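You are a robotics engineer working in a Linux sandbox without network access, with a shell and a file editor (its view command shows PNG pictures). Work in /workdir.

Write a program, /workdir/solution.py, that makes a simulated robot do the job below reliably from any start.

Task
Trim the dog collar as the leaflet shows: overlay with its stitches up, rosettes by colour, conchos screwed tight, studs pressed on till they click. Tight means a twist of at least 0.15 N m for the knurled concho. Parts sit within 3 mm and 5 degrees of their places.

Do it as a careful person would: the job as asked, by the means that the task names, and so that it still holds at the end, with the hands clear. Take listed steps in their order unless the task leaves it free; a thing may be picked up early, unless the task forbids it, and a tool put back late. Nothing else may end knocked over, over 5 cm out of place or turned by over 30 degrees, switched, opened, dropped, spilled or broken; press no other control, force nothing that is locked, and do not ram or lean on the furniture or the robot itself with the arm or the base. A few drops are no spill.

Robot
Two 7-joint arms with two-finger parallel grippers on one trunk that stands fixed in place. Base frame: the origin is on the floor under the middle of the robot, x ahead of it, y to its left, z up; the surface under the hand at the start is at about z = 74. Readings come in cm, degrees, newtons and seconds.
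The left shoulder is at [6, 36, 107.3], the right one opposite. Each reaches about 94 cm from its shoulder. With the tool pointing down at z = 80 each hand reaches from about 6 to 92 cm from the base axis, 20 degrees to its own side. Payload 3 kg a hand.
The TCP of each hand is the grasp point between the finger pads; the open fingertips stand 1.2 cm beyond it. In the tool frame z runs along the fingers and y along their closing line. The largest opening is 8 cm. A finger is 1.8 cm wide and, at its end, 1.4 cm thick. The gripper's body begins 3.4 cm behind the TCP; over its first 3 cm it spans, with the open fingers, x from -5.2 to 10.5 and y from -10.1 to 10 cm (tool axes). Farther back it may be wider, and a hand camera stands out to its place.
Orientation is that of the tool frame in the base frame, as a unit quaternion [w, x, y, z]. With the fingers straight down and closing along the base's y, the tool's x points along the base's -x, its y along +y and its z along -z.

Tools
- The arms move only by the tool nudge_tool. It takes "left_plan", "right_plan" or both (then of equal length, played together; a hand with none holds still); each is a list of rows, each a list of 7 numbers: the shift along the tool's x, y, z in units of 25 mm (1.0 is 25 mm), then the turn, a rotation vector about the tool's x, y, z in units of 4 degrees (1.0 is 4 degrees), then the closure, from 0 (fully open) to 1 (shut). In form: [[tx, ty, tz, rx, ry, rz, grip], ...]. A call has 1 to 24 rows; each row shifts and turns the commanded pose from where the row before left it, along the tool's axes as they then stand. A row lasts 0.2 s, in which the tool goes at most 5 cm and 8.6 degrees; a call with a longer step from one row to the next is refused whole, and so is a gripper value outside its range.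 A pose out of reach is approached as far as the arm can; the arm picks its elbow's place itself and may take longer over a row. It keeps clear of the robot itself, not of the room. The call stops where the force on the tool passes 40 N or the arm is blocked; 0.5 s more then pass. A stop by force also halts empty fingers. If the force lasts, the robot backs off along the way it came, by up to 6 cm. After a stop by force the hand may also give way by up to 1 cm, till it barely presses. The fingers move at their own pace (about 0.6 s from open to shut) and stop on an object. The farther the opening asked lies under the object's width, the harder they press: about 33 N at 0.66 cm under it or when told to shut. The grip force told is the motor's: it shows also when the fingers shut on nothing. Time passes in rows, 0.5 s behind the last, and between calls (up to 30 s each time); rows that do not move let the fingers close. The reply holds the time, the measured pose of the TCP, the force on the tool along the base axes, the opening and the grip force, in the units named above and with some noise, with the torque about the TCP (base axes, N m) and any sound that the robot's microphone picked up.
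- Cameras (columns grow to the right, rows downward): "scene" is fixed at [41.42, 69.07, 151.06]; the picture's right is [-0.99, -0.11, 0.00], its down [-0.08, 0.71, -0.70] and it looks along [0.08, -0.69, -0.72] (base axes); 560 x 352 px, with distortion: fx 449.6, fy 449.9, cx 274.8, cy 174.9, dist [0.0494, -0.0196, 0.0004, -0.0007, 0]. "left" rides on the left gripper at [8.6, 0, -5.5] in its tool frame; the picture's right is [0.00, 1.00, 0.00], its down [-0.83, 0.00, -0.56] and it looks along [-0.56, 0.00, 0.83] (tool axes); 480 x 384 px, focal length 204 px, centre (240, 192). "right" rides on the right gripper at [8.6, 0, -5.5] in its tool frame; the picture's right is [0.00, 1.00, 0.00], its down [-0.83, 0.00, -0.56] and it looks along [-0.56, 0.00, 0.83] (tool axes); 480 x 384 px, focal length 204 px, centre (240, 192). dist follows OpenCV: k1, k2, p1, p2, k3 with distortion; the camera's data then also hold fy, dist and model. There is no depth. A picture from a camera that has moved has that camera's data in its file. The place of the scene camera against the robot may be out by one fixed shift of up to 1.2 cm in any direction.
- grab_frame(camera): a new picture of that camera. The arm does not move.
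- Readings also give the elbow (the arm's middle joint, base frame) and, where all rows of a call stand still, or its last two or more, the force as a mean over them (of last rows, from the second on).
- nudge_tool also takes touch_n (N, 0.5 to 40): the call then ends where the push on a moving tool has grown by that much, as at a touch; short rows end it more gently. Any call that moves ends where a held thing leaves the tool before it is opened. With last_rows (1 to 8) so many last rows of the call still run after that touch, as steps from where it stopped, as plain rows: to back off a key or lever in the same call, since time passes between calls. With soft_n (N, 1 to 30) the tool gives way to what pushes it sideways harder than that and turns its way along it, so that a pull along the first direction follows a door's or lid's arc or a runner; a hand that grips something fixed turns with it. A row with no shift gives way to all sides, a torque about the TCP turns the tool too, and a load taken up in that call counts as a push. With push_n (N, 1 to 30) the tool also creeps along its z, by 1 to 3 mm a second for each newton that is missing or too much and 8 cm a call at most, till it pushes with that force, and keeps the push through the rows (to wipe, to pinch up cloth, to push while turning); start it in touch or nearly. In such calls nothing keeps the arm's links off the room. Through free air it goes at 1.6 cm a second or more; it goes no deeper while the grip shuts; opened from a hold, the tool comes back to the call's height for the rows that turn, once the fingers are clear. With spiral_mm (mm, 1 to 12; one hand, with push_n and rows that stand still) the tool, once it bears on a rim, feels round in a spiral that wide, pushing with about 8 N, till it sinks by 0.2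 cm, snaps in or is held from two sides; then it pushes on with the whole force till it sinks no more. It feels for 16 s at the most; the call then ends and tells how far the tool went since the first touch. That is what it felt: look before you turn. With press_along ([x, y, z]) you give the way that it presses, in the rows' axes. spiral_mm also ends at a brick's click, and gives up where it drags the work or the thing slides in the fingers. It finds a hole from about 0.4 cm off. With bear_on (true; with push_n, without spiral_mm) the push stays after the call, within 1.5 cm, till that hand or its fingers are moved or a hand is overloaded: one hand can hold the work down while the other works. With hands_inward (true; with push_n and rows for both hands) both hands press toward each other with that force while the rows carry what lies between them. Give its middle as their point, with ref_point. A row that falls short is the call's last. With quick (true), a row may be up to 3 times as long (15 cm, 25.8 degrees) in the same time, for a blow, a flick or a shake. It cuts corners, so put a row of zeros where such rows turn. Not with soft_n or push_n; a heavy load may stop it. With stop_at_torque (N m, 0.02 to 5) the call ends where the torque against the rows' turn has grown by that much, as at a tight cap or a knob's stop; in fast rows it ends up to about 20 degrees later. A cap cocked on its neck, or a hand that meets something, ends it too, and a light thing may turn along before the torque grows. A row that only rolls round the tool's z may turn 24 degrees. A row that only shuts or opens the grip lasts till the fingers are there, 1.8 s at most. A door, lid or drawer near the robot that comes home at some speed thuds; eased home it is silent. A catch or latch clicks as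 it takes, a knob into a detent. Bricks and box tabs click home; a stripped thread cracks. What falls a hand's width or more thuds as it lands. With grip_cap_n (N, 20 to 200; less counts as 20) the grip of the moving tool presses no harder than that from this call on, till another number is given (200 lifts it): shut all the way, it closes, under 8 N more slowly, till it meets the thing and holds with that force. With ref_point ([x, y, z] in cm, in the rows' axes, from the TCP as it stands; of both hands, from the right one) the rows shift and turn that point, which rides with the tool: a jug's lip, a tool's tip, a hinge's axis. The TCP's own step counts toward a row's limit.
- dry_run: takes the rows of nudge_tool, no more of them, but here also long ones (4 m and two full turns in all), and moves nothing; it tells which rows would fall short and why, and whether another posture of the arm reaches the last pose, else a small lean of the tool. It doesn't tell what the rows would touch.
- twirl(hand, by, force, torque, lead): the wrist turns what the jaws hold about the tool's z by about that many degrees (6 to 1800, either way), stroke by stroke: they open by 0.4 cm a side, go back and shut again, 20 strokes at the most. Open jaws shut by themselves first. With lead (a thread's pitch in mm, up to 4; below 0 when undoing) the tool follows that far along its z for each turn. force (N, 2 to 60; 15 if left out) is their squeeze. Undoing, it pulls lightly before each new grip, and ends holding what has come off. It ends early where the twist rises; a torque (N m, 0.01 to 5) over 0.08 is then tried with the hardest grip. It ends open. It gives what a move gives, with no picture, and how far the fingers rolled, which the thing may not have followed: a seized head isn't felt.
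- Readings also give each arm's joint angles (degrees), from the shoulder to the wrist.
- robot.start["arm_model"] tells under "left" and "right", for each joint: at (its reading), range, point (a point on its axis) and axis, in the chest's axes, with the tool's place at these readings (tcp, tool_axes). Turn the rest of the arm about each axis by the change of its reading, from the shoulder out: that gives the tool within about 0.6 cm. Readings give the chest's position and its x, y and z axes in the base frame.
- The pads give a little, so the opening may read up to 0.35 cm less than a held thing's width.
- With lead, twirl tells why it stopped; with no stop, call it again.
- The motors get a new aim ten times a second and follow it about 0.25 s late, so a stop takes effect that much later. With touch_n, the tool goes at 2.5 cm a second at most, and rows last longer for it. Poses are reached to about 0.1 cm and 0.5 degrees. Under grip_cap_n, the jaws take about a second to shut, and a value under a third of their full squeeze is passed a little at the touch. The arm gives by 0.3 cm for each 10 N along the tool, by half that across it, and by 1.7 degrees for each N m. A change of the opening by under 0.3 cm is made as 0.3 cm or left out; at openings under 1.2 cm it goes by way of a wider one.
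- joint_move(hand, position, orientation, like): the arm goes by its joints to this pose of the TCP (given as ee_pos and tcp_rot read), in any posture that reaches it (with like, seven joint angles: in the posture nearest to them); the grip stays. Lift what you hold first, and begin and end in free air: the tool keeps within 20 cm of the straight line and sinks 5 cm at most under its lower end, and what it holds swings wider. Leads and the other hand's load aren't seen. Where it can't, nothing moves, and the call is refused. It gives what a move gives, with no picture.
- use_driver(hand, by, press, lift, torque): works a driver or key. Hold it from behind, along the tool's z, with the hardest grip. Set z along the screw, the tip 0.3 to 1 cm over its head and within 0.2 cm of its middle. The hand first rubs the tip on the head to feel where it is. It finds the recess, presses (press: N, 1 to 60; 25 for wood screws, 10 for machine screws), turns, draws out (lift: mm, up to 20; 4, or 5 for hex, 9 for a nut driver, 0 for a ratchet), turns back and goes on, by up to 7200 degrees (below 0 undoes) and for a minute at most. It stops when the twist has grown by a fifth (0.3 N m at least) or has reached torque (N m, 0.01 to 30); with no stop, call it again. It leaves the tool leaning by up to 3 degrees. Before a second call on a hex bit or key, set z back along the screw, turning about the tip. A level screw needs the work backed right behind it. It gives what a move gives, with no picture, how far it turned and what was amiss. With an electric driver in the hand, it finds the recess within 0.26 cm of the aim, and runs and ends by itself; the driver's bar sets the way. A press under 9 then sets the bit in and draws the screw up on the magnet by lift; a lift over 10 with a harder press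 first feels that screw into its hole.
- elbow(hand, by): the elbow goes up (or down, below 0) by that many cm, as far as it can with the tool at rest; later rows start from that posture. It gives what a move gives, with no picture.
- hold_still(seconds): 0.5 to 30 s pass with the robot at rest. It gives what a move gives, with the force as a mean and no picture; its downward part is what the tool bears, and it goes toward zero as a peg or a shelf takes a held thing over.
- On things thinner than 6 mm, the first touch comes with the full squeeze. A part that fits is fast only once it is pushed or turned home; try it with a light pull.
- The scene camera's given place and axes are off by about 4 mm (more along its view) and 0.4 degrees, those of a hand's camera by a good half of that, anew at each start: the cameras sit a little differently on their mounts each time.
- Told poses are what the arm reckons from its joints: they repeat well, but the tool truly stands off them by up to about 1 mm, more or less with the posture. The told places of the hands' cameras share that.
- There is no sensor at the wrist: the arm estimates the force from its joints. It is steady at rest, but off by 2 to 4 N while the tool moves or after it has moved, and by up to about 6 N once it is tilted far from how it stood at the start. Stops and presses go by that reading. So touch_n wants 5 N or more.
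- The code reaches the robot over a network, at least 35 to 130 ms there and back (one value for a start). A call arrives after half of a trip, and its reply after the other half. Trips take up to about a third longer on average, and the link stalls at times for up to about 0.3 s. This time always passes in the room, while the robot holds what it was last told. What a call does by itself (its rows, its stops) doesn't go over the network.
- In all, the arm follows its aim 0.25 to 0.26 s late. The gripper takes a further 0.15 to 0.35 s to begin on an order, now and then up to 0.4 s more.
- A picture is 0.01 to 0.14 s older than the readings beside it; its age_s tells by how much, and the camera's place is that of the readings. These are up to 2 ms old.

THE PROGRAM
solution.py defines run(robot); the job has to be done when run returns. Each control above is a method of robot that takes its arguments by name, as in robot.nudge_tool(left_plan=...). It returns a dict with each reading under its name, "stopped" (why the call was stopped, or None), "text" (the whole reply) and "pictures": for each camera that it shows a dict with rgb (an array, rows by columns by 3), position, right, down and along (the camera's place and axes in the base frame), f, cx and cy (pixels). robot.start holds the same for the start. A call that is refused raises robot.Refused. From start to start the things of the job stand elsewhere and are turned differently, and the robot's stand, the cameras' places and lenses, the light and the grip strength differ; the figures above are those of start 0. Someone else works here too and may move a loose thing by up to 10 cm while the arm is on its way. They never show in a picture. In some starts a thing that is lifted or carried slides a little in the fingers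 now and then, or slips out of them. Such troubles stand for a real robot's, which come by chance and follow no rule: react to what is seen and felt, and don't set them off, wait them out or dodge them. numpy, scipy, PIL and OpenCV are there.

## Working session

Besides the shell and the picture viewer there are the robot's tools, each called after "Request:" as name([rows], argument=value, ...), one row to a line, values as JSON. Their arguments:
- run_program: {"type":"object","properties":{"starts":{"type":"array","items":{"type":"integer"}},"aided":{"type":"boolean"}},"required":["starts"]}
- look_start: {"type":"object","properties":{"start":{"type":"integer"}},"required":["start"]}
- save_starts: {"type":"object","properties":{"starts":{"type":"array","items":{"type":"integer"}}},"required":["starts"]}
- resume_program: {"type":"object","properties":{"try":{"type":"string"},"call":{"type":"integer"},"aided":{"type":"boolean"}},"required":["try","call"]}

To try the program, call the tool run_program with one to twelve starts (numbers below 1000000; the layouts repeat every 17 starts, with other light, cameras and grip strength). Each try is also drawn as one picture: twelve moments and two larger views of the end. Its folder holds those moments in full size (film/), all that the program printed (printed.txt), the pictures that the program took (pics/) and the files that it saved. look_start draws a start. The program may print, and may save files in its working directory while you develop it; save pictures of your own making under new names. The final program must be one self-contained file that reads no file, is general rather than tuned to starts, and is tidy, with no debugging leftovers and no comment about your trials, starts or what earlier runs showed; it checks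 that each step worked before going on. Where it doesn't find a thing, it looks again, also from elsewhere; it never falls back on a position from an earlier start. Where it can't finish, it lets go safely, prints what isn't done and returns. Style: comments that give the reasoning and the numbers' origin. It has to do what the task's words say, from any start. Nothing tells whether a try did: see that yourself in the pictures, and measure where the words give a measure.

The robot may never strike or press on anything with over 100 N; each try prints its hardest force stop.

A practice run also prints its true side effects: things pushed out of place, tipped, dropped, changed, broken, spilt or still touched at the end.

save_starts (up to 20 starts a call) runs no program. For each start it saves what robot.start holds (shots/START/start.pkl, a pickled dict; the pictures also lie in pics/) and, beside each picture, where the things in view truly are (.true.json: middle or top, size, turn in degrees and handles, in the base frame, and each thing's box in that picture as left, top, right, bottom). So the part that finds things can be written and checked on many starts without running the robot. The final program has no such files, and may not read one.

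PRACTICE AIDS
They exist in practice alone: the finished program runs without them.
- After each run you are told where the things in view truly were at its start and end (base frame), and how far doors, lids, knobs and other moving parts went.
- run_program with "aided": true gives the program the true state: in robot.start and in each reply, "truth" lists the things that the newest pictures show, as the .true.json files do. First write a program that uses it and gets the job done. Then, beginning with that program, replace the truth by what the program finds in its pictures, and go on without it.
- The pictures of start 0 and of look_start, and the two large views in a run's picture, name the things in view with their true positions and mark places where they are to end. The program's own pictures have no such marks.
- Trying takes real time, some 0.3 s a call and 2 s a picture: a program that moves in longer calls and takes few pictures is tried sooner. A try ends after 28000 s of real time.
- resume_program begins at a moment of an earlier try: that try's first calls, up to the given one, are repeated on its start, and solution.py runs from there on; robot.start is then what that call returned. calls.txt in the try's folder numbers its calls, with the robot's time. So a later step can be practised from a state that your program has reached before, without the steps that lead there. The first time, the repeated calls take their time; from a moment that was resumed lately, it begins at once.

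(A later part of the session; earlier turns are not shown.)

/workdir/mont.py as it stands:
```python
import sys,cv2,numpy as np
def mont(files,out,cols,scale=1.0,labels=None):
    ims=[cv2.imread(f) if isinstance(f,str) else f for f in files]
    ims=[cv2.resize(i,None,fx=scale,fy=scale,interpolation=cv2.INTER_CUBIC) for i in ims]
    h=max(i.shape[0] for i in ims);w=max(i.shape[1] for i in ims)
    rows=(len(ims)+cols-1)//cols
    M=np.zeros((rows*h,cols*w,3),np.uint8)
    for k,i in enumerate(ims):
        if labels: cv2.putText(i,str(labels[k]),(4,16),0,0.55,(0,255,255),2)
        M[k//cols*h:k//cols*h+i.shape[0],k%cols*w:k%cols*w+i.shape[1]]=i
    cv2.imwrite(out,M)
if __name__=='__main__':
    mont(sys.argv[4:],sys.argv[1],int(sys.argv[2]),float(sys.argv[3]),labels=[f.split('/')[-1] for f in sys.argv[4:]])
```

Request:
run_program(starts=[9,10,11,12,13,14,15,16], aided=true)

```text
start 9: the program ran to its end; ended at 15 s after 12 calls; force stops 0; side effects: none; picture: runs/005_start9/film.png
truly, at the start (base frame, cm): overlay strap middle [74.7, 1.5, 76.3], turned -90.0 degrees; teal leather rosette middle [69.0, 23.5, 76.4], turned -90.0 degrees; red leather rosette middle [69.0, -12.5, 76.4], turned -90.0 degrees; cream leather rosette middle [69.0, -20.5, 76.4], turned -90.0 degrees; red leather rosette middle [69.0, 15.5, 76.4], turned -90.0 degrees; teal leather rosette middle [69.0, 7.5, 76.4], turned -90.0 degrees; knurled concho middle [56.1, 25.5, 76.1], turned 87.0 degrees; knurled concho middle [55.0, 17.5, 76.1], turned 90.0 degrees; knurled concho middle [55.0, 11.5, 76.1], turned 90.0 degrees; knurled concho middle [45.5, 20.1, 76.1], turned 53.0 degrees; knurled concho middle [49.2, 8.4, 76.1], turned -175.0 degrees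; brass stud middle [56.5, -4.6, 76.0], turned 143.0 degrees; brass stud middle [57.2, -10.2, 76.0], turned -175.0 degrees; brass stud middle [55.0, -16.5, 76.0], turned 90.0 degrees; brass stud middle [49.9, -4.6, 76.0], turned -42.0 degrees; brass stud middle [49.8, -8.3, 76.0], turned 30.0 degrees
truly, at the end (base frame, cm): overlay strap middle [74.7, 1.5, 76.3], turned -90.0 degrees; teal leather rosette middle [69.0, 23.5, 76.4], turned -90.0 degrees; red leather rosette middle [69.0, -12.5, 76.4], turned -90.0 degrees; cream leather rosette middle [69.0, -20.5, 76.4], turned -90.0 degrees; red leather rosette middle [69.0, 15.5, 76.4], turned -90.0 degrees; teal leather rosette middle [69.0, 7.5, 76.4], turned -90.0 degrees; knurled concho middle [56.1, 25.5, 76.1], turned 87.0 degrees; knurled concho middle [55.0, 17.5, 76.1], turned 90.0 degrees; knurled concho middle [55.0, 11.5, 76.1], turned 90.0 degrees; knurled concho middle [45.5, 20.1, 76.1], turned 53.0 degrees; knurled concho middle [49.2, 8.4, 76.1], turned -175.0 degrees; brass stud middle [56.5, -4.6, 76.0], turned 143.0 degrees; brass stud middle [57.2, -10.2, 76.0], turned -175.0 degrees; brass stud middle [55.0, -16.5, 76.0], turned 90.0 degrees; brass stud middle [49.9, -4.6, 76.0], turned -42.0 degrees; brass stud middle [49.8, -8.3, 76.0], turned 30.0 degrees

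start 10: the program ran to its end; ended at 15 s after 12 calls; force stops 0; side effects: none; picture: runs/005_start10/film.png
truly, at the start (base frame, cm): overlay strap middle [74.7, 6.5, 76.3], turned -90.0 degrees; teal leather rosette middle [69.0, 28.5, 76.4], turned -90.0 degrees; red leather rosette middle [69.0, -7.5, 76.4], turned -90.0 degrees; cream leather rosette middle [69.0, -15.5, 76.4], turned -90.0 degrees; red leather rosette middle [69.0, 20.5, 76.4], turned -90.0 degrees; teal leather rosette middle [69.0, 12.5, 76.4], turned -90.0 degrees; knurled concho middle [56.0, 30.0, 76.1], turned -88.0 degrees; knurled concho middle [53.3, 25.4, 76.1], turned 122.0 degrees; knurled concho middle [54.1, 8.0, 76.1], turned 124.0 degrees; knurled concho middle [47.4, 25.3, 76.1], turned 53.0 degrees; knurled concho middle [50.2, 12.5, 76.1], turned 102.0 degrees; brass stud middle [52.7, 2.7, 76.0], turned 87.0 degrees; brass stud middle [55.0, -6.5, 76.0], turned 90.0 degrees; brass stud middle [55.6, -10.6, 76.0], turned 163.0 degrees; brass stud middle [45.0, 1.8, 76.0], turned -21.0 degrees; brass stud middle [46.4, -1.2, 76.0], turned -30.0 degrees
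truly, at the end (base frame, cm): overlay strap middle [74.7, 6.5, 76.3], turned -90.0 degrees; teal leather rosette middle [69.0, 28.5, 76.4], turned -90.0 degrees; red leather rosette middle [69.0, -7.5, 76.4], turned -90.0 degrees; cream leather rosette middle [69.0, -15.5, 76.4], turned -90.0 degrees; red leather rosette middle [69.0, 20.5, 76.4], turned -90.0 degrees; teal leather rosette middle [69.0, 12.5, 76.4], turned -90.0 degrees; knurled concho middle [56.0, 30.0, 76.1], turned -88.0 degrees; knurled concho middle [53.3, 25.4, 76.1], turned 122.0 degrees; knurled concho middle [54.1, 8.0, 76.1], turned 124.0 degrees; knurled concho middle [47.4, 25.3, 76.1], turned 53.0 degrees; knurled concho middle [50.2, 12.5, 76.1], turned 102.0 degrees; brass stud middle [52.7, 2.7, 76.0], turned 87.0 degrees; brass stud middle [55.0, -6.5, 76.0], turned 90.0 degrees; brass stud middle [55.6, -10.6, 76.0], turned 163.0 degrees; brass stud middle [45.0, 1.8, 76.0], turned -21.0 degrees; brass stud middle [46.4, -1.2, 76.0], turned -30.0 degrees

start 11: the program ran to its end; ended at 15 s after 12 calls; force stops 0; side effects: none; picture: runs/005_start11/film.png
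truly, at the start (base frame, cm): overlay strap middle [74.7, 6.5, 76.3], turned -90.0 degrees; teal leather rosette middle [69.0, 28.5, 76.4], turned -90.0 degrees; red leather rosette middle [69.0, -7.5, 76.4], turned -90.0 degrees; cream leather rosette middle [69.0, -15.5, 76.4], turned -90.0 degrees; red leather rosette middle [69.0, 20.5, 76.4], turned -90.0 degrees; teal leather rosette middle [69.0, 12.5, 76.4], turned -90.0 degrees; knurled concho middle [55.0, 28.5, 76.1], turned 90.0 degrees; knurled concho middle [55.0, 22.5, 76.1], turned 90.0 degrees; knurled concho middle [55.4, 14.5, 76.1], turned 126.0 degrees; knurled concho middle [45.7, 16.3, 76.1], turned -9.0 degrees; knurled concho middle [44.0, 8.9, 76.1], turned 160.0 degrees; brass stud middle [56.7, -3.3, 76.0], turned 62.0 degrees; brass stud middle [57.4, -6.8, 76.0], turned 144.0 degrees; brass stud middle [55.0, -11.5, 76.0], turned 90.0 degrees; brass stud middle [43.7, -4.0, 76.0], turned 31.0 degrees; brass stud middle [42.5, -7.5, 74.6], turned -31.0 degrees
truly, at the end (base frame, cm): overlay strap middle [74.7, 6.5, 76.3], turned -90.0 degrees; teal leather rosette middle [69.0, 28.5, 76.4], turned -90.0 degrees; red leather rosette middle [69.0, -7.5, 76.4], turned -90.0 degrees; red leather rosette middle [69.0, 20.5, 76.4], turned -90.0 degrees; teal leather rosette middle [69.0, 12.5, 76.4], turned -90.0 degrees; knurled concho middle [55.0, 28.5, 76.1], turned 90.0 degrees; knurled concho middle [55.0, 22.5, 76.1], turned 90.0 degrees; knurled concho middle [55.4, 14.5, 76.1], turned 126.0 degrees; knurled concho middle [45.7, 16.3, 76.1], turned -9.0 degrees; knurled concho middle [44.0, 8.9, 76.1], turned 160.0 degrees; brass stud middle [56.7, -3.3, 76.0], turned 62.0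 degrees; brass stud middle [57.4, -6.8, 76.0], turned 144.0 degrees; brass stud middle [55.0, -11.5, 76.0], turned 90.0 degrees; brass stud middle [43.7, -4.0, 76.0], turned 31.0 degrees; brass stud middle [42.5, -7.5, 74.6], turned -31.0 degrees; brass stud middle [49.5, -11.5, 76.0], turned 90.0 degrees

start 12: the program ran to its end; ended at 14 s after 12 calls; force stops 0; side effects: none; picture: runs/005_start12/film.png
truly, at the start (base frame, cm): overlay strap middle [64.7, 6.5, 76.3], turned -90.0 degrees; teal leather rosette middle [59.0, 28.5, 76.4], turned -90.0 degrees; red leather rosette middle [59.0, -7.5, 76.4], turned -90.0 degrees; cream leather rosette middle [59.0, -15.5, 76.4], turned -90.0 degrees; red leather rosette middle [59.0, 20.5, 76.4], turned -90.0 degrees; teal leather rosette middle [59.0, 12.5, 76.4], turned -90.0 degrees; knurled concho middle [45.0, 28.5, 76.1], turned 90.0 degrees; knurled concho middle [46.0, 19.1, 76.1], turned -156.0 degrees; knurled concho middle [44.9, 13.8, 76.1], turned 128.0 degrees; knurled concho middle [37.0, 21.0, 76.1], turned 18.0 degrees; brass stud middle [45.0, -1.5, 76.0], turned 90.0 degrees; brass stud middle [46.4, -8.1, 76.0], turned 62.0 degrees; brass stud middle [45.0, -11.5, 76.0], turned 90.0 degrees; brass stud middle [35.2, -4.8, 76.0], turned -62.0 degrees; brass stud middle [39.4, -10.0, 76.0], turned 1.0 degrees; brass stud middle [42.3, -12.5, 76.0], turned 74.0 degrees
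truly, at the end (base frame, cm): overlay strap middle [64.7, 6.5, 76.3], turned -90.0 degrees; teal leather rosette middle [59.0, 28.5, 76.4], turned -90.0 degrees; red leather rosette middle [59.0, -7.5, 76.4], turned -90.0 degrees; red leather rosette middle [59.0, 20.5, 76.4], turned -90.0 degrees; teal leather rosette middle [59.0, 12.5, 76.4], turned -90.0 degrees; knurled concho middle [45.0, 28.5, 76.1], turned 90.0 degrees; knurled concho middle [46.0, 19.1, 76.1], turned -156.0 degrees; knurled concho middle [44.9, 13.8, 76.1], turned 128.0 degrees; knurled concho middle [37.0, 21.0, 76.1], turned 18.0 degrees; knurled concho middle [30.1, 13.9, 74.7], turned 157.0 degrees; brass stud middle [45.0, -1.5, 76.0], turned 90.0 degrees; brass stud middle [46.4, -8.1, 76.0], turned 62.0 degrees; brass stud middle [45.0, -11.5, 76.0], turned 90.0 degrees; brass stud middle [35.2, -4.8, 76.0], turned -62.0 degrees; brass stud middle [39.4, -10.0, 76.0], turned 1.0 degrees; brass stud middle [42.3, -12.5, 76.0], turned 74.0 degrees

start 13: the program ran to its end; ended at 14 s after 12 calls; force stops 0; side effects: none; picture: runs/005_start13/film.png
truly, at the start (base frame, cm): overlay strap middle [69.7, 1.5, 76.3], turned -90.0 degrees; teal leather rosette middle [64.0, 23.5, 76.4], turned -90.0 degrees; red leather rosette middle [64.0, -12.5, 76.4], turned -90.0 degrees; cream leather rosette middle [64.0, -20.5, 76.4], turned -90.0 degrees; red leather rosette middle [64.0, 15.5, 76.4], turned -90.0 degrees; teal leather rosette middle [64.0, 7.5, 76.4], turned -90.0 degrees; knurled concho middle [46.9, 32.2, 76.1], turned -41.0 degrees; knurled concho middle [50.8, 17.3, 76.1], turned -94.0 degrees; knurled concho middle [48.4, 9.9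, 76.1], turned 89.0 degrees; knurled concho middle [42.1, 18.1, 76.1], turned 112.0 degrees; knurled concho middle [42.4, 11.0, 76.1], turned -160.0 degrees; brass stud middle [46.2, -9.6, 76.0], turned -24.0 degrees; brass stud middle [52.3, -13.4, 76.0], turned -46.0 degrees; brass stud middle [50.0, -16.5, 76.0], turned 90.0 degrees; brass stud middle [41.6, -5.9, 76.0], turned -114.0 degrees; brass stud middle [40.6, -13.2, 76.0], turned 167.0 degrees
truly, at the end (base frame, cm): overlay strap middle [69.7, 1.5, 76.3], turned -90.0 degrees; teal leather rosette middle [64.0, 23.5, 76.4], turned -90.0 degrees; red leather rosette middle [64.0, -12.5, 76.4], turned -90.0 degrees; red leather rosette middle [64.0, 15.5, 76.4], turned -90.0 degrees; teal leather rosette middle [64.0, 7.5, 76.4], turned -90.0 degrees; knurled concho middle [46.9, 32.2, 76.1], turned -41.0 degrees; knurled concho middle [50.8, 17.3, 76.1], turned -94.0 degrees; knurled concho middle [48.4, 9.9, 76.1], turned 89.0 degrees; knurled concho middle [42.1, 18.1, 76.1], turned 112.0 degrees; knurled concho middle [42.4, 11.0, 76.1], turned -160.0 degrees; brass stud middle [46.2, -9.6, 76.0], turned -24.0 degrees; brass stud middle [52.3, -13.4, 76.0], turned -46.0 degrees; brass stud middle [50.0, -16.5, 76.0], turned 90.0 degrees; brass stud middle [41.6, -5.9, 76.0], turned -114.0 degrees; brass stud middle [40.6, -13.2, 76.0], turned 167.0 degrees; brass stud middle [40.4, -16.1, 76.0], turned 21.0 degrees

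start 14: the program ran to its end; ended at 14 s after 12 calls; force stops 0; side effects: none; picture: runs/005_start14/film.png
truly, at the start (base frame, cm): overlay strap middle [69.7, 1.5, 76.3], turned -90.0 degrees; teal leather rosette middle [64.0, 23.5, 76.4], turned -90.0 degrees; red leather rosette middle [64.0, -12.5, 76.4], turned -90.0 degrees; cream leather rosette middle [64.0, -20.5, 76.4], turned -90.0 degrees; red leather rosette middle [64.0, 15.5, 76.4], turned -90.0 degrees; teal leather rosette middle [64.0, 7.5, 76.4], turned -90.0 degrees; knurled concho middle [50.0, 23.5, 76.1], turned 90.0 degrees; knurled concho middle [50.0, 17.5, 76.1], turned 90.0 degrees; knurled concho middle [48.9, 6.1, 76.1], turned 43.0 degrees; knurled concho middle [44.2, 20.8, 76.1], turned 56.0 degrees; knurled concho middle [42.8, 8.9, 76.1], turned 180.0 degrees; brass stud middle [46.2, -1.4, 76.0], turned 153.0 degrees; brass stud middle [49.2, -4.9, 76.0], turned -165.0 degrees; brass stud middle [50.0, -16.5, 76.0], turned 90.0 degrees; brass stud middle [38.6, -1.5, 76.0], turned 135.0 degrees; brass stud middle [37.6, -12.3, 74.6], turned -178.0 degrees
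truly, at the end (base frame, cm): overlay strap middle [69.7, 1.5, 76.3], turned -90.0 degrees; teal leather rosette middle [64.0, 23.5, 76.4], turned -90.0 degrees; red leather rosette middle [64.0, -12.5, 76.4], turned -90.0 degrees; cream leather rosette middle [64.0, -20.5, 76.4], turned -90.0 degrees; red leather rosette middle [64.0, 15.5, 76.4], turned -90.0 degrees; teal leather rosette middle [64.0, 7.5, 76.4], turned -90.0 degrees; knurled concho middle [50.0, 23.5, 76.1], turned 90.0 degrees; knurled concho middle [50.0, 17.5, 76.1], turned 90.0 degrees; knurled concho middle [48.9, 6.1, 76.1], turned 43.0 degrees; knurled concho middle [44.2, 20.8, 76.1], turned 56.0 degrees; knurled concho middle [42.8, 8.9, 76.1], turned 180.0 degrees; brass stud middle [46.2, -1.4, 76.0], turned 153.0 degrees; brass stud middle [49.2, -4.9, 76.0], turned -165.0 degrees; brass stud middle [50.0, -16.5, 76.0], turned 90.0 degrees; brass stud middle [38.6, -1.5, 76.0], turned 135.0 degrees; brass stud middle [37.6, -12.3, 74.6], turned -178.0 degrees

start 15: the program ran to its end; ended at 13 s after 12 calls; force stops 0; side effects: none; picture: runs/005_start15/film.png
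truly, at the start (base frame, cm): overlay strap middle [79.7, -3.5, 76.3], turned -90.0 degrees; teal leather rosette middle [74.0, 18.5, 76.4], turned -90.0 degrees; red leather rosette middle [74.0, -17.5, 76.4], turned -90.0 degrees; cream leather rosette middle [74.0, -25.5, 76.4], turned -90.0 degrees; red leather rosette middle [74.0, 10.5, 76.4], turned -90.0 degrees; teal leather rosette middle [74.0, 2.5, 76.4], turned -90.0 degrees; knurled concho middle [61.5, 19.4, 76.1], turned 125.0 degrees; knurled concho middle [62.1, 12.3, 76.1], turned -180.0 degrees; knurled concho middle [60.1, 4.0, 76.1], turned -105.0 degrees; knurled concho middle [51.5, 12.7, 76.1], turned 163.0 degrees; knurled concho middle [58.3, -1.9, 76.1], turned 31.0 degrees; brass stud middle [60.9, -9.7, 76.0], turned -81.0 degrees; brass stud middle [60.0, -16.5, 76.0], turned 90.0 degrees; brass stud middle [60.0, -21.5, 76.0], turned 90.0 degrees; brass stud middle [51.9, -7.1, 76.0], turned 168.0 degrees; brass stud middle [57.1, -15.0, 76.0], turned -124.0 degrees
truly, at the end (base frame, cm): overlay strap middle [79.7, -3.5, 76.3], turned -90.0 degrees; teal leather rosette middle [74.0, 18.5, 76.4], turned -90.0 degrees; red leather rosette middle [74.0, -17.5, 76.4], turned -90.0 degrees; cream leather rosette middle [74.0, -25.5, 76.4], turned -90.0 degrees; red leather rosette middle [74.0, 10.5, 76.4], turned -90.0 degrees; teal leather rosette middle [74.0, 2.5, 76.4], turned -90.0 degrees; knurled concho middle [61.5, 19.4, 76.1], turned 125.0 degrees; knurled concho middle [62.1, 12.3, 76.1], turned -180.0 degrees; knurled concho middle [60.1, 4.0, 76.1], turned -105.0 degrees; knurled concho middle [51.5, 12.7, 76.1], turned 163.0 degrees; knurled concho middle [58.3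, -1.9, 76.1], turned 31.0 degrees; brass stud middle [60.9, -9.7, 76.0], turned -81.0 degrees; brass stud middle [60.0, -16.5, 76.0], turned 90.0 degrees; brass stud middle [60.0, -21.5, 76.0], turned 90.0 degrees; brass stud middle [51.9, -7.1, 76.0], turned 168.0 degrees; brass stud middle [57.1, -15.0, 76.0], turned -124.0 degrees

start 16: the program ran to its end; ended at 16 s after 12 calls; force stops 0; side effects: none; picture: runs/005_start16/film.png
truly, at the start (base frame, cm): overlay strap middle [59.7, 1.5, 76.3], turned -90.0 degrees; teal leather rosette middle [54.0, 23.5, 76.4], turned -90.0 degrees; red leather rosette middle [54.0, -12.5, 76.4], turned -90.0 degrees; cream leather rosette middle [54.0, -20.5, 76.4], turned -90.0 degrees; red leather rosette middle [54.0, 15.5, 76.4], turned -90.0 degrees; teal leather rosette middle [54.0, 7.5, 76.4], turned -90.0 degrees; knurled concho middle [41.0, 22.5, 76.1], turned 108.0 degrees; knurled concho middle [40.0, 17.5, 76.1], turned 90.0 degrees; knurled concho middle [39.6, 3.8, 76.1], turned 22.0 degrees; knurled concho middle [32.3, 20.1, 76.1], turned 73.0 degrees; knurled concho middle [30.9, 9.1, 76.1], turned 49.0 degrees; brass stud middle [42.0, -3.0, 76.0], turned 119.0 degrees; brass stud middle [40.0, -11.5, 76.0], turned 90.0 degrees; brass stud middle [40.0, -16.5, 76.0], turned 90.0 degrees; brass stud middle [36.5, -5.0, 76.0], turned 130.0 degrees; brass stud middle [36.2, -11.7, 76.0], turned 157.0 degrees
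truly, at the end (base frame, cm): overlay strap middle [59.7, 1.5, 76.3], turned -90.0 degrees; teal leather rosette middle [54.0, 23.5, 76.4], turned -90.0 degrees; cream leather rosette middle [54.0, -20.5, 76.4], turned -90.0 degrees; red leather rosette middle [54.0, 15.5, 76.4], turned -90.0 degrees; teal leather rosette middle [54.0, 7.5, 76.4], turned -90.0 degrees; knurled concho middle [41.0, 22.5, 76.1], turned 108.0 degrees; knurled concho middle [40.0, 17.5, 76.1], turned 90.0 degrees; knurled concho middle [39.6, 3.8, 76.1], turned 22.0 degrees; knurled concho middle [32.3, 20.1, 76.1], turned 73.0 degrees; knurled concho middle [30.9, 9.1, 76.1], turned 49.0 degrees; brass stud middle [42.0, -3.0, 76.0], turned 119.0 degrees; brass stud middle [40.0, -11.5, 76.0], turned 90.0 degrees; brass stud middle [40.0, -16.5, 76.0], turned 90.0 degrees; brass stud middle [36.5, -5.0, 76.0], turned 130.0 degrees; brass stud middle [36.2, -11.7, 76.0], turned 157.0 degrees; brass stud middle [29.8, -16.5, 76.0], turned 167.0 degrees
```

```bash
cd /workdir
python3 - <<'E'
import glob,json,cv2,numpy as np
from mont import mont
def load(f):
    d=json.load(open(f[:-4]+'.json')); d={k:np.array(v) if isinstance(v,list) else v for k,v in d.items()}; d['bgr']=cv2.imread(f); return d
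def ortho(c,x0,x1,y0,y1,z,res):
    X,Y=np.meshgrid(np.arange(x1,x0,-res),np.arange(y1,y0,-res),indexing='ij')
    P=np.stack([X,Y,0*X+z],-1)-c['position']; d=P@c['along']
    return cv2.remap(c['bgr'],(c['cx']+c['f']*(P@c['right'])/d).astype('f'),(c['cy']+c['f']*(P@c['down'])/d).astype('f'),cv2.INTER_LINEAR)
ims=[]
for i in range(17):
    d=glob.glob(f'runs/00[45]_start{i}')[0]
    o=[t for t in json.load(open(f'shots/{i}/pics/000_left.true.json'))['things']+json.load(open(f'shots/{i}/pics/000_scene.true.json'))['things'] if t['name']=='overlay strap'][0]['centre']
    cx,cy=o[0]-12.7,o[1]
    fs=sorted(glob.glob(d+'/pics/*_left.png'))[1:]; fr=sorted(glob.glob(d+'/pics/*_right.png'))[1:]
    a=load(fs[2]); b=load(fr[0]); c=load(fr[1])
    ims.append(np.hstack([a['bgr'][:170],b['bgr'][:170],c['bgr'][190:360,100:380]]))
    ims[-1]=ims[-1][:,:]
mont(ims[:9],'view/a.png',1,1,list(range(9))); mont(ims[9:],'view/b.png',1,1,list(range(9,17)))
E
```

```text
(no output)
```

View /workdir/view/a.png

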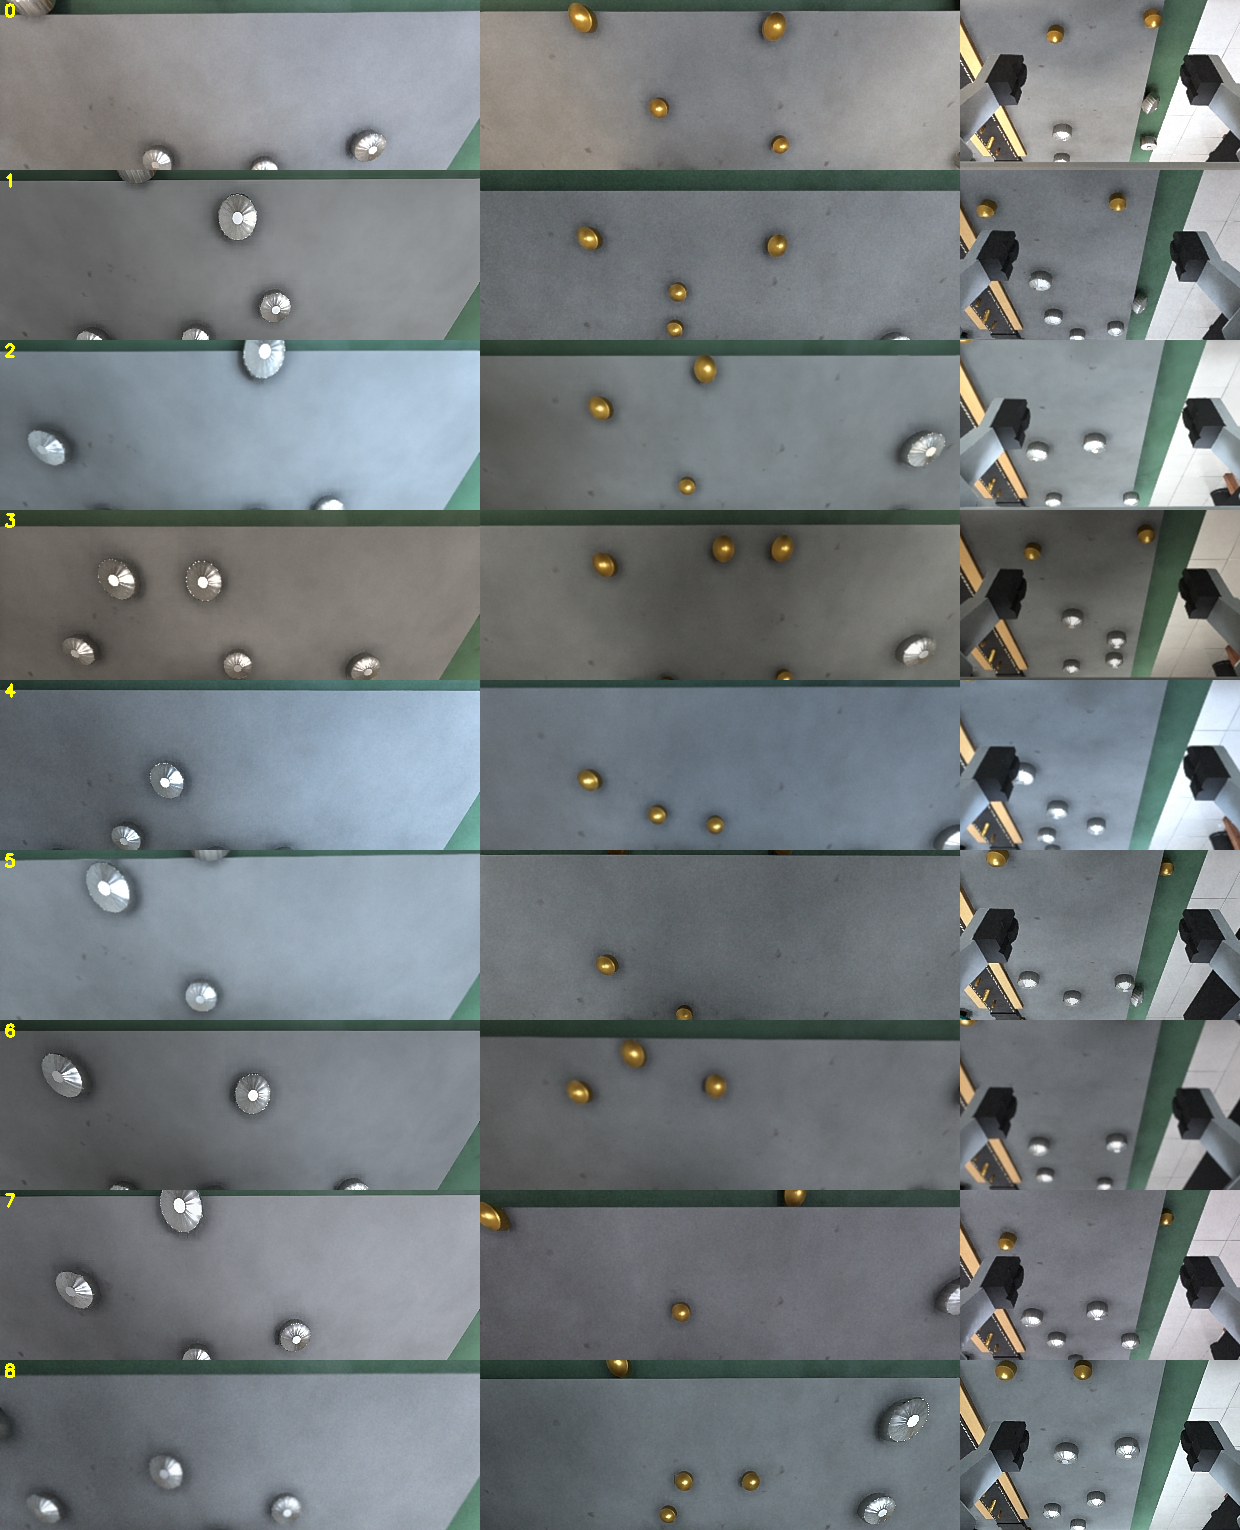

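View /workdir/view/b.png

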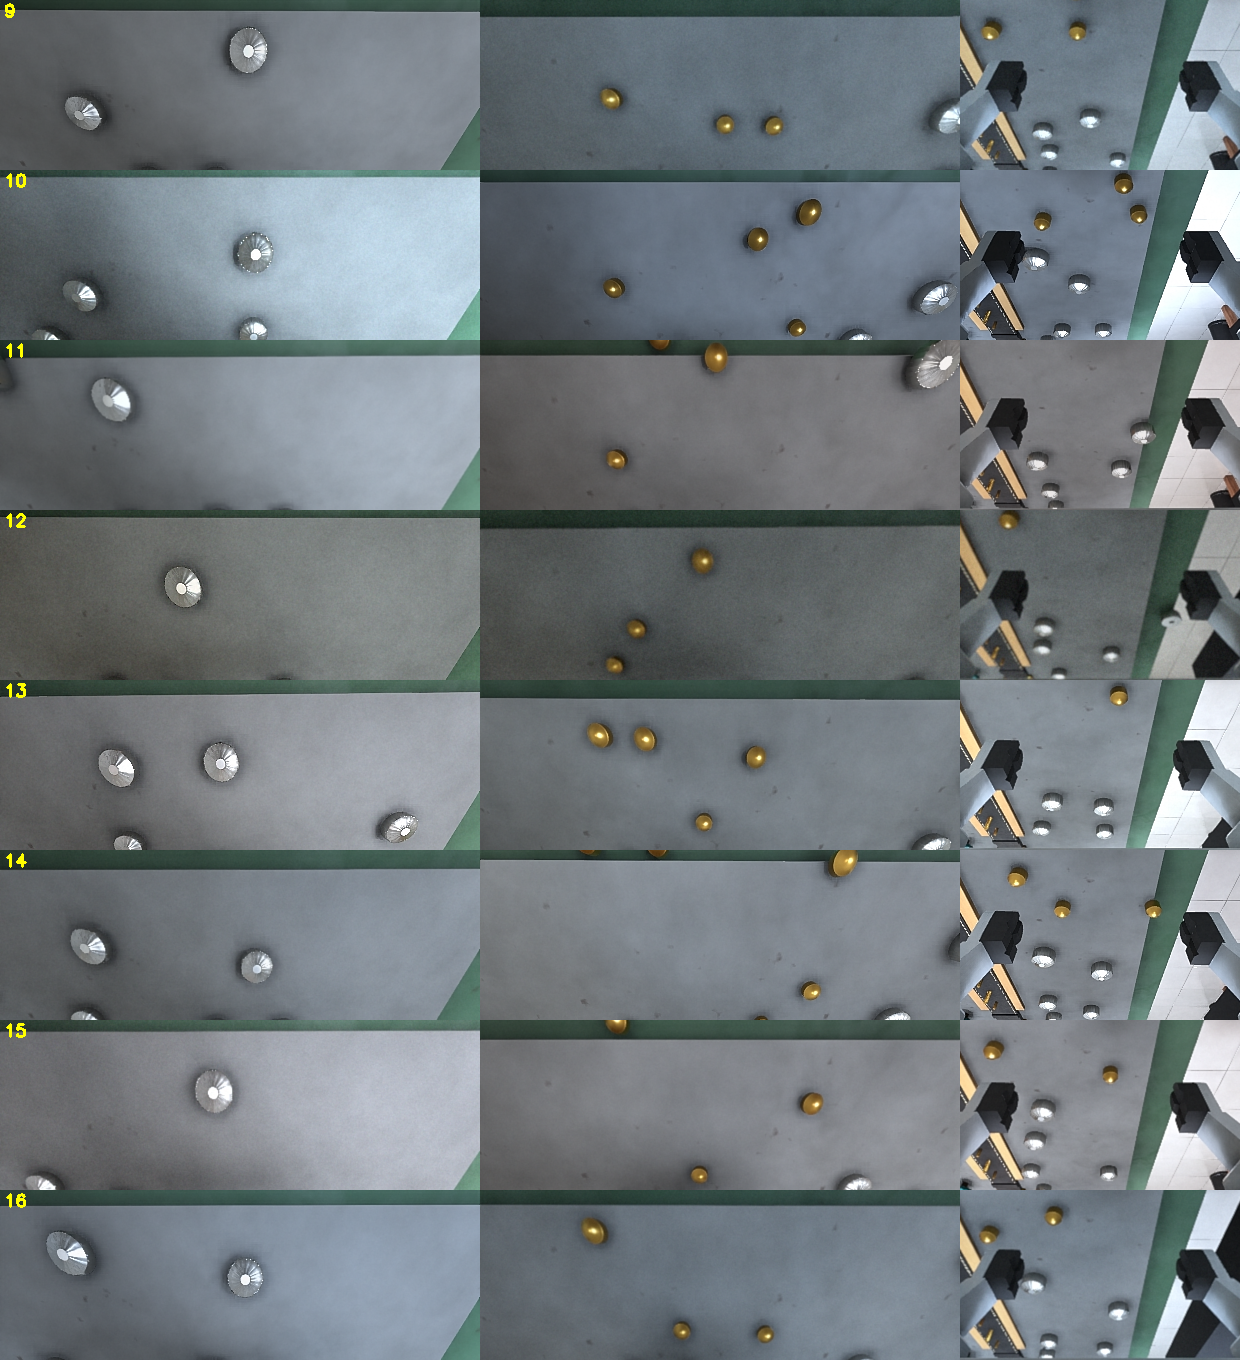

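```bash
cd /workdir; cat > vis.py <<'E'
import glob,json,cv2,numpy as np
from mont import mont
def load(f):
    d=json.load(open(f[:-4]+'.json')); d={k:np.array(v) if isinstance(v,list) else v for k,v in d.items()}; d['bgr']=cv2.imread(f); d['rgb']=d['bgr'][...,::-1].copy(); return d
def ortho(c,x0,x1,y0,y1,z,res):
    X,Y=np.meshgrid(np.arange(x1,x0,-res),np.arange(y1,y0,-res),indexing='ij')
    P=np.stack([X,Y,0*X+z],-1)-c['position']; d=P@c['along']
    return cv2.remap(c['bgr'],(c['cx']+c['f']*(P@c['right'])/d).astype('f'),(c['cy']+c['f']*(P@c['down'])/d).astype('f'),cv2.INTER_CUBIC)
CXY={}
for i in range(17):
    o=[t for c in('left','scene') for t in json.load(open(f'/workdir/shots/{i}/pics/000_{c}.true.json'))['things'] if t['name']=='overlay strap'][0]['centre']
    CXY[i]=(round(o[0]-12.7,1),o[1])
E
python3 - <<'E'
from vis import *
print(CXY)
ims=[]
for i in range(17):
    d=glob.glob(f'runs/00[45]_start{i}')[0]
    cx,cy=CXY[i]
    fs=sorted(glob.glob(d+'/pics/*_left.png'))[1:]
    ims.append(ortho(load(fs[0]),cx-25,cx-14,cy-30,cy+28,74.7,0.08))
mont(ims,'view/a.png',2,1,list(range(17)))
E
```

```text
{0: (57.0, 1.5), 1: (57.0, 1.5), 2: (62.0, -8.5), 3: (62.0, 6.5), 4: (67.0, -3.5), 5: (52.0, 1.5), 6: (52.0, -3.5), 7: (57.0, 6.5), 8: (57.0, -3.5), 9: (62.0, 1.5), 10: (62.0, 6.5), 11: (62.0, 6.5), 12: (52.0, 6.5), 13: (57.0, 1.5), 14: (57.0, 1.5), 15: (67.0, -3.5), 16: (47.0, 1.5)}
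```

View /workdir/view/a.png

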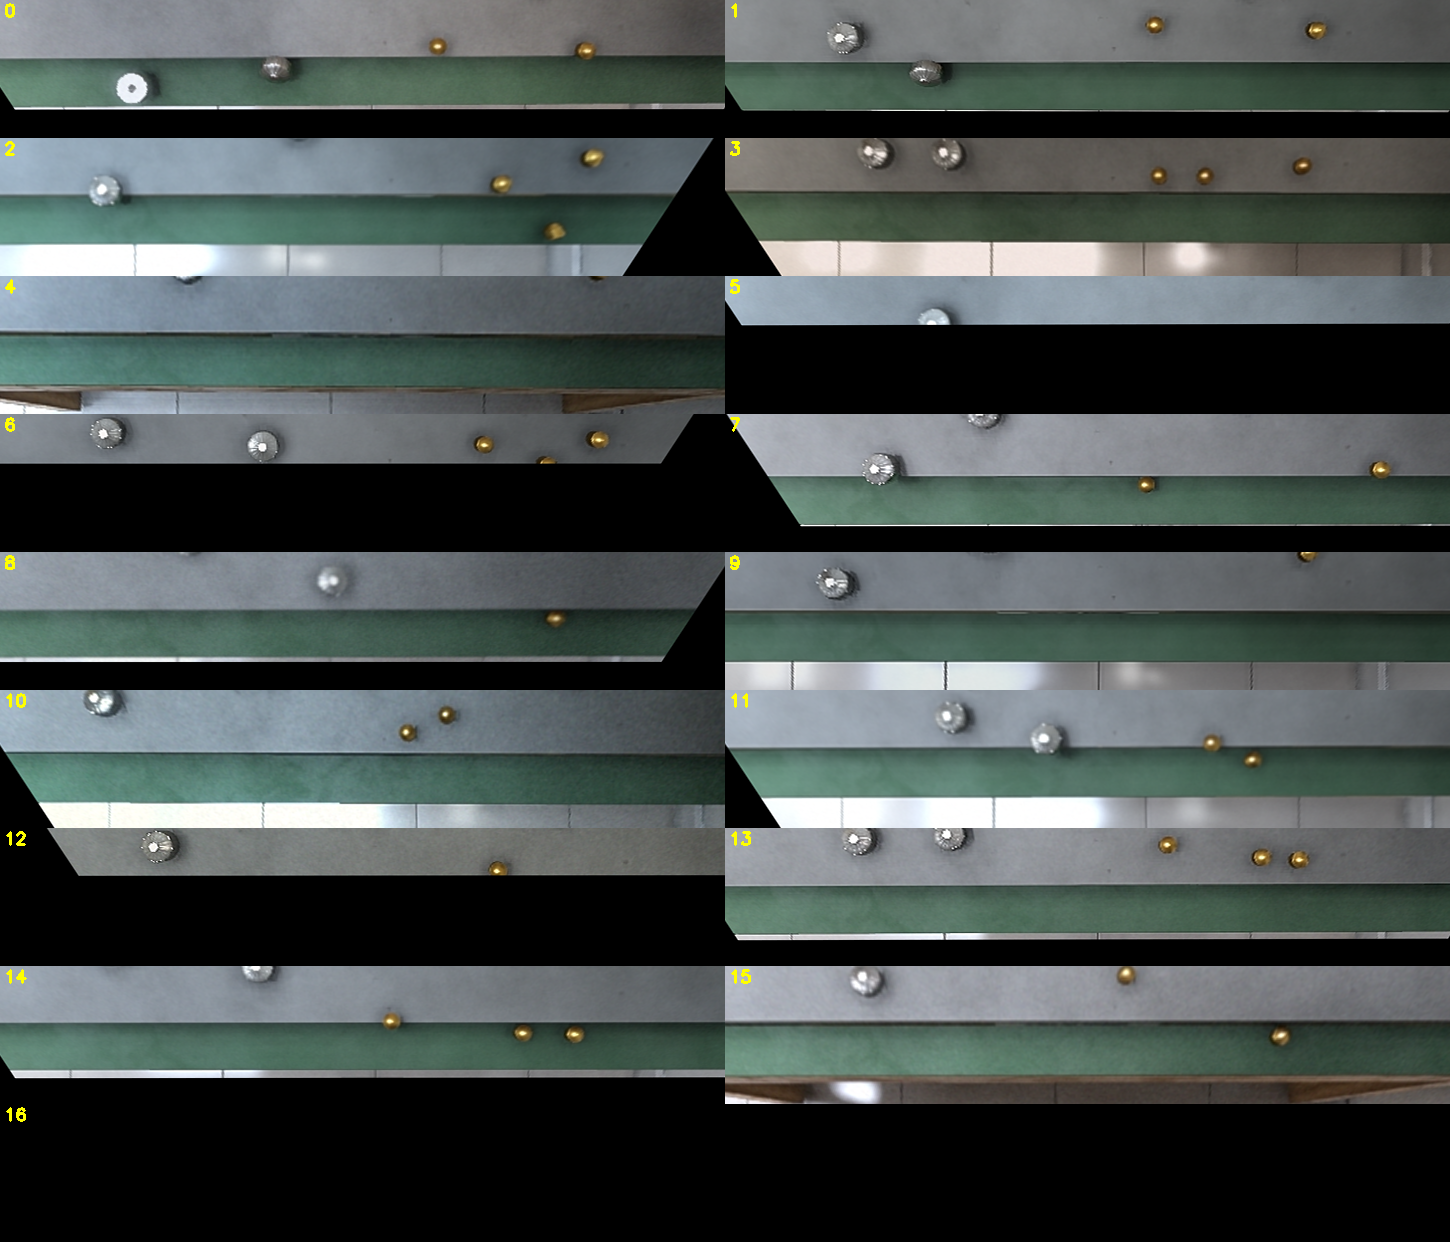

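```bash
cd /workdir
python3 - <<'E'
from vis import *
P='runs/003_start0/pics/'
def crop(n,u,v,w,h,s): 
    i=cv2.imread(P+n+'_left.png')[max(0,v-h):v+h,max(0,u-w):u+w]; return cv2.resize(i,None,fx=s,fy=s,interpolation=cv2.INTER_CUBIC)
ims=[crop('016',420,220,40,40,5),crop('016',240,232,33,33,6),crop('020',240,215,33,33,6),crop('023',240,232,25,25,8),
crop('012',238,72,50,50,4),crop('012',372,104,33,33,6),crop('012',74,104,33,33,6),crop('018',240,218,33,33,6),
crop('030',240,140,40,40,5),crop('016',340,280,40,40,5),crop('016',200,350,40,40,5),crop('016',140,278,40,40,5)]
mont(ims,'view/a.png',4,1)
E
```

```text
(no output)
```

View /workdir/view/a.png

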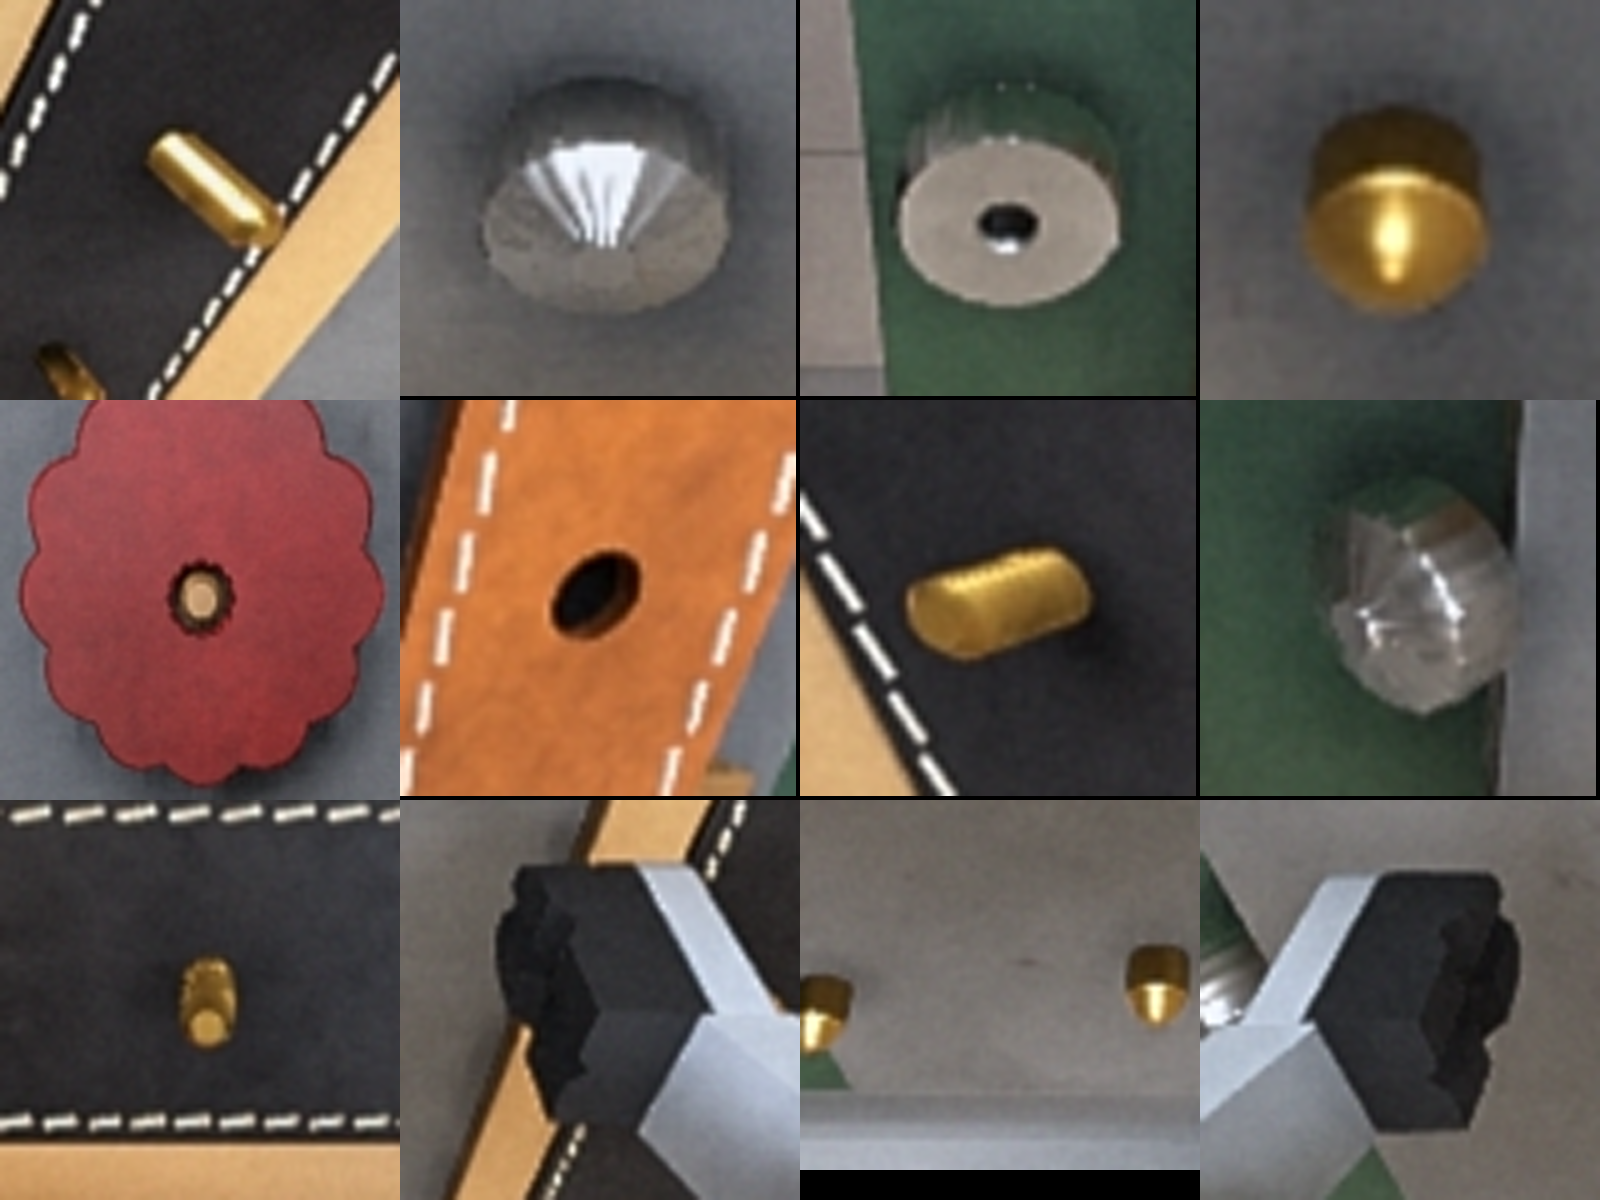

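```bash
cd /workdir; python3 - <<'E'
from vis import *
ims=[]
for i in range(17):
    d=glob.glob(f'runs/00[45]_start{i}')[0]
    cx,cy=CXY[i]
    fs=sorted(glob.glob(d+'/pics/*_left.png'))[1:]
    im=ortho(load(fs[0]),cx+8,cx+32,cy-30,cy+35,74.0,0.2)
    for x in (15,20,25,30):
        r=int((32-x)/0.2); im[r,::4]=(0,0,255)
    ims.append(im)
mont(ims,'view/a.png',4,1,list(range(17)))
# triangulate leaflet points in start 0
P='runs/003_start0/pics/'
a=load(P+'003_left.png'); b=load(P+'000_left.png')
def ray(c,u,v): return c['along']+c['right']*(u-c['cx'])/c['f']+c['down']*(v-c['cy'])/c['f']
def tri(obs):
    A=0;B=0
    for c,u,v in obs:
        r=ray(c,u,v); r/=np.linalg.norm(r); M=np.eye(3)-np.outer(r,r); A=A+M; B=B+M@c['position']
    return np.linalg.solve(A,B).round(1)
print(tri([(a,317/1.7,366/1.7),(b,278/3,502/3)]),tri([(a,654/1.7,405/1.7),(b,918/3,588/3)]))
print(tri([(a,494/1.7,410/1.7),(b,609/3,585/3)]),tri([(a,496/1.7,468/1.7),(b,591/3,685/3)]),tri([(a,498/1.7,539/1.7),(b,569/3,803/3)]))
E
```

```text
[75.2 -5.6 74.4] [81.2 35.8 75.1]
[79.8 15.2 77. ] [83.  14.7 82.6] [86.2 14.1 88.5]
```

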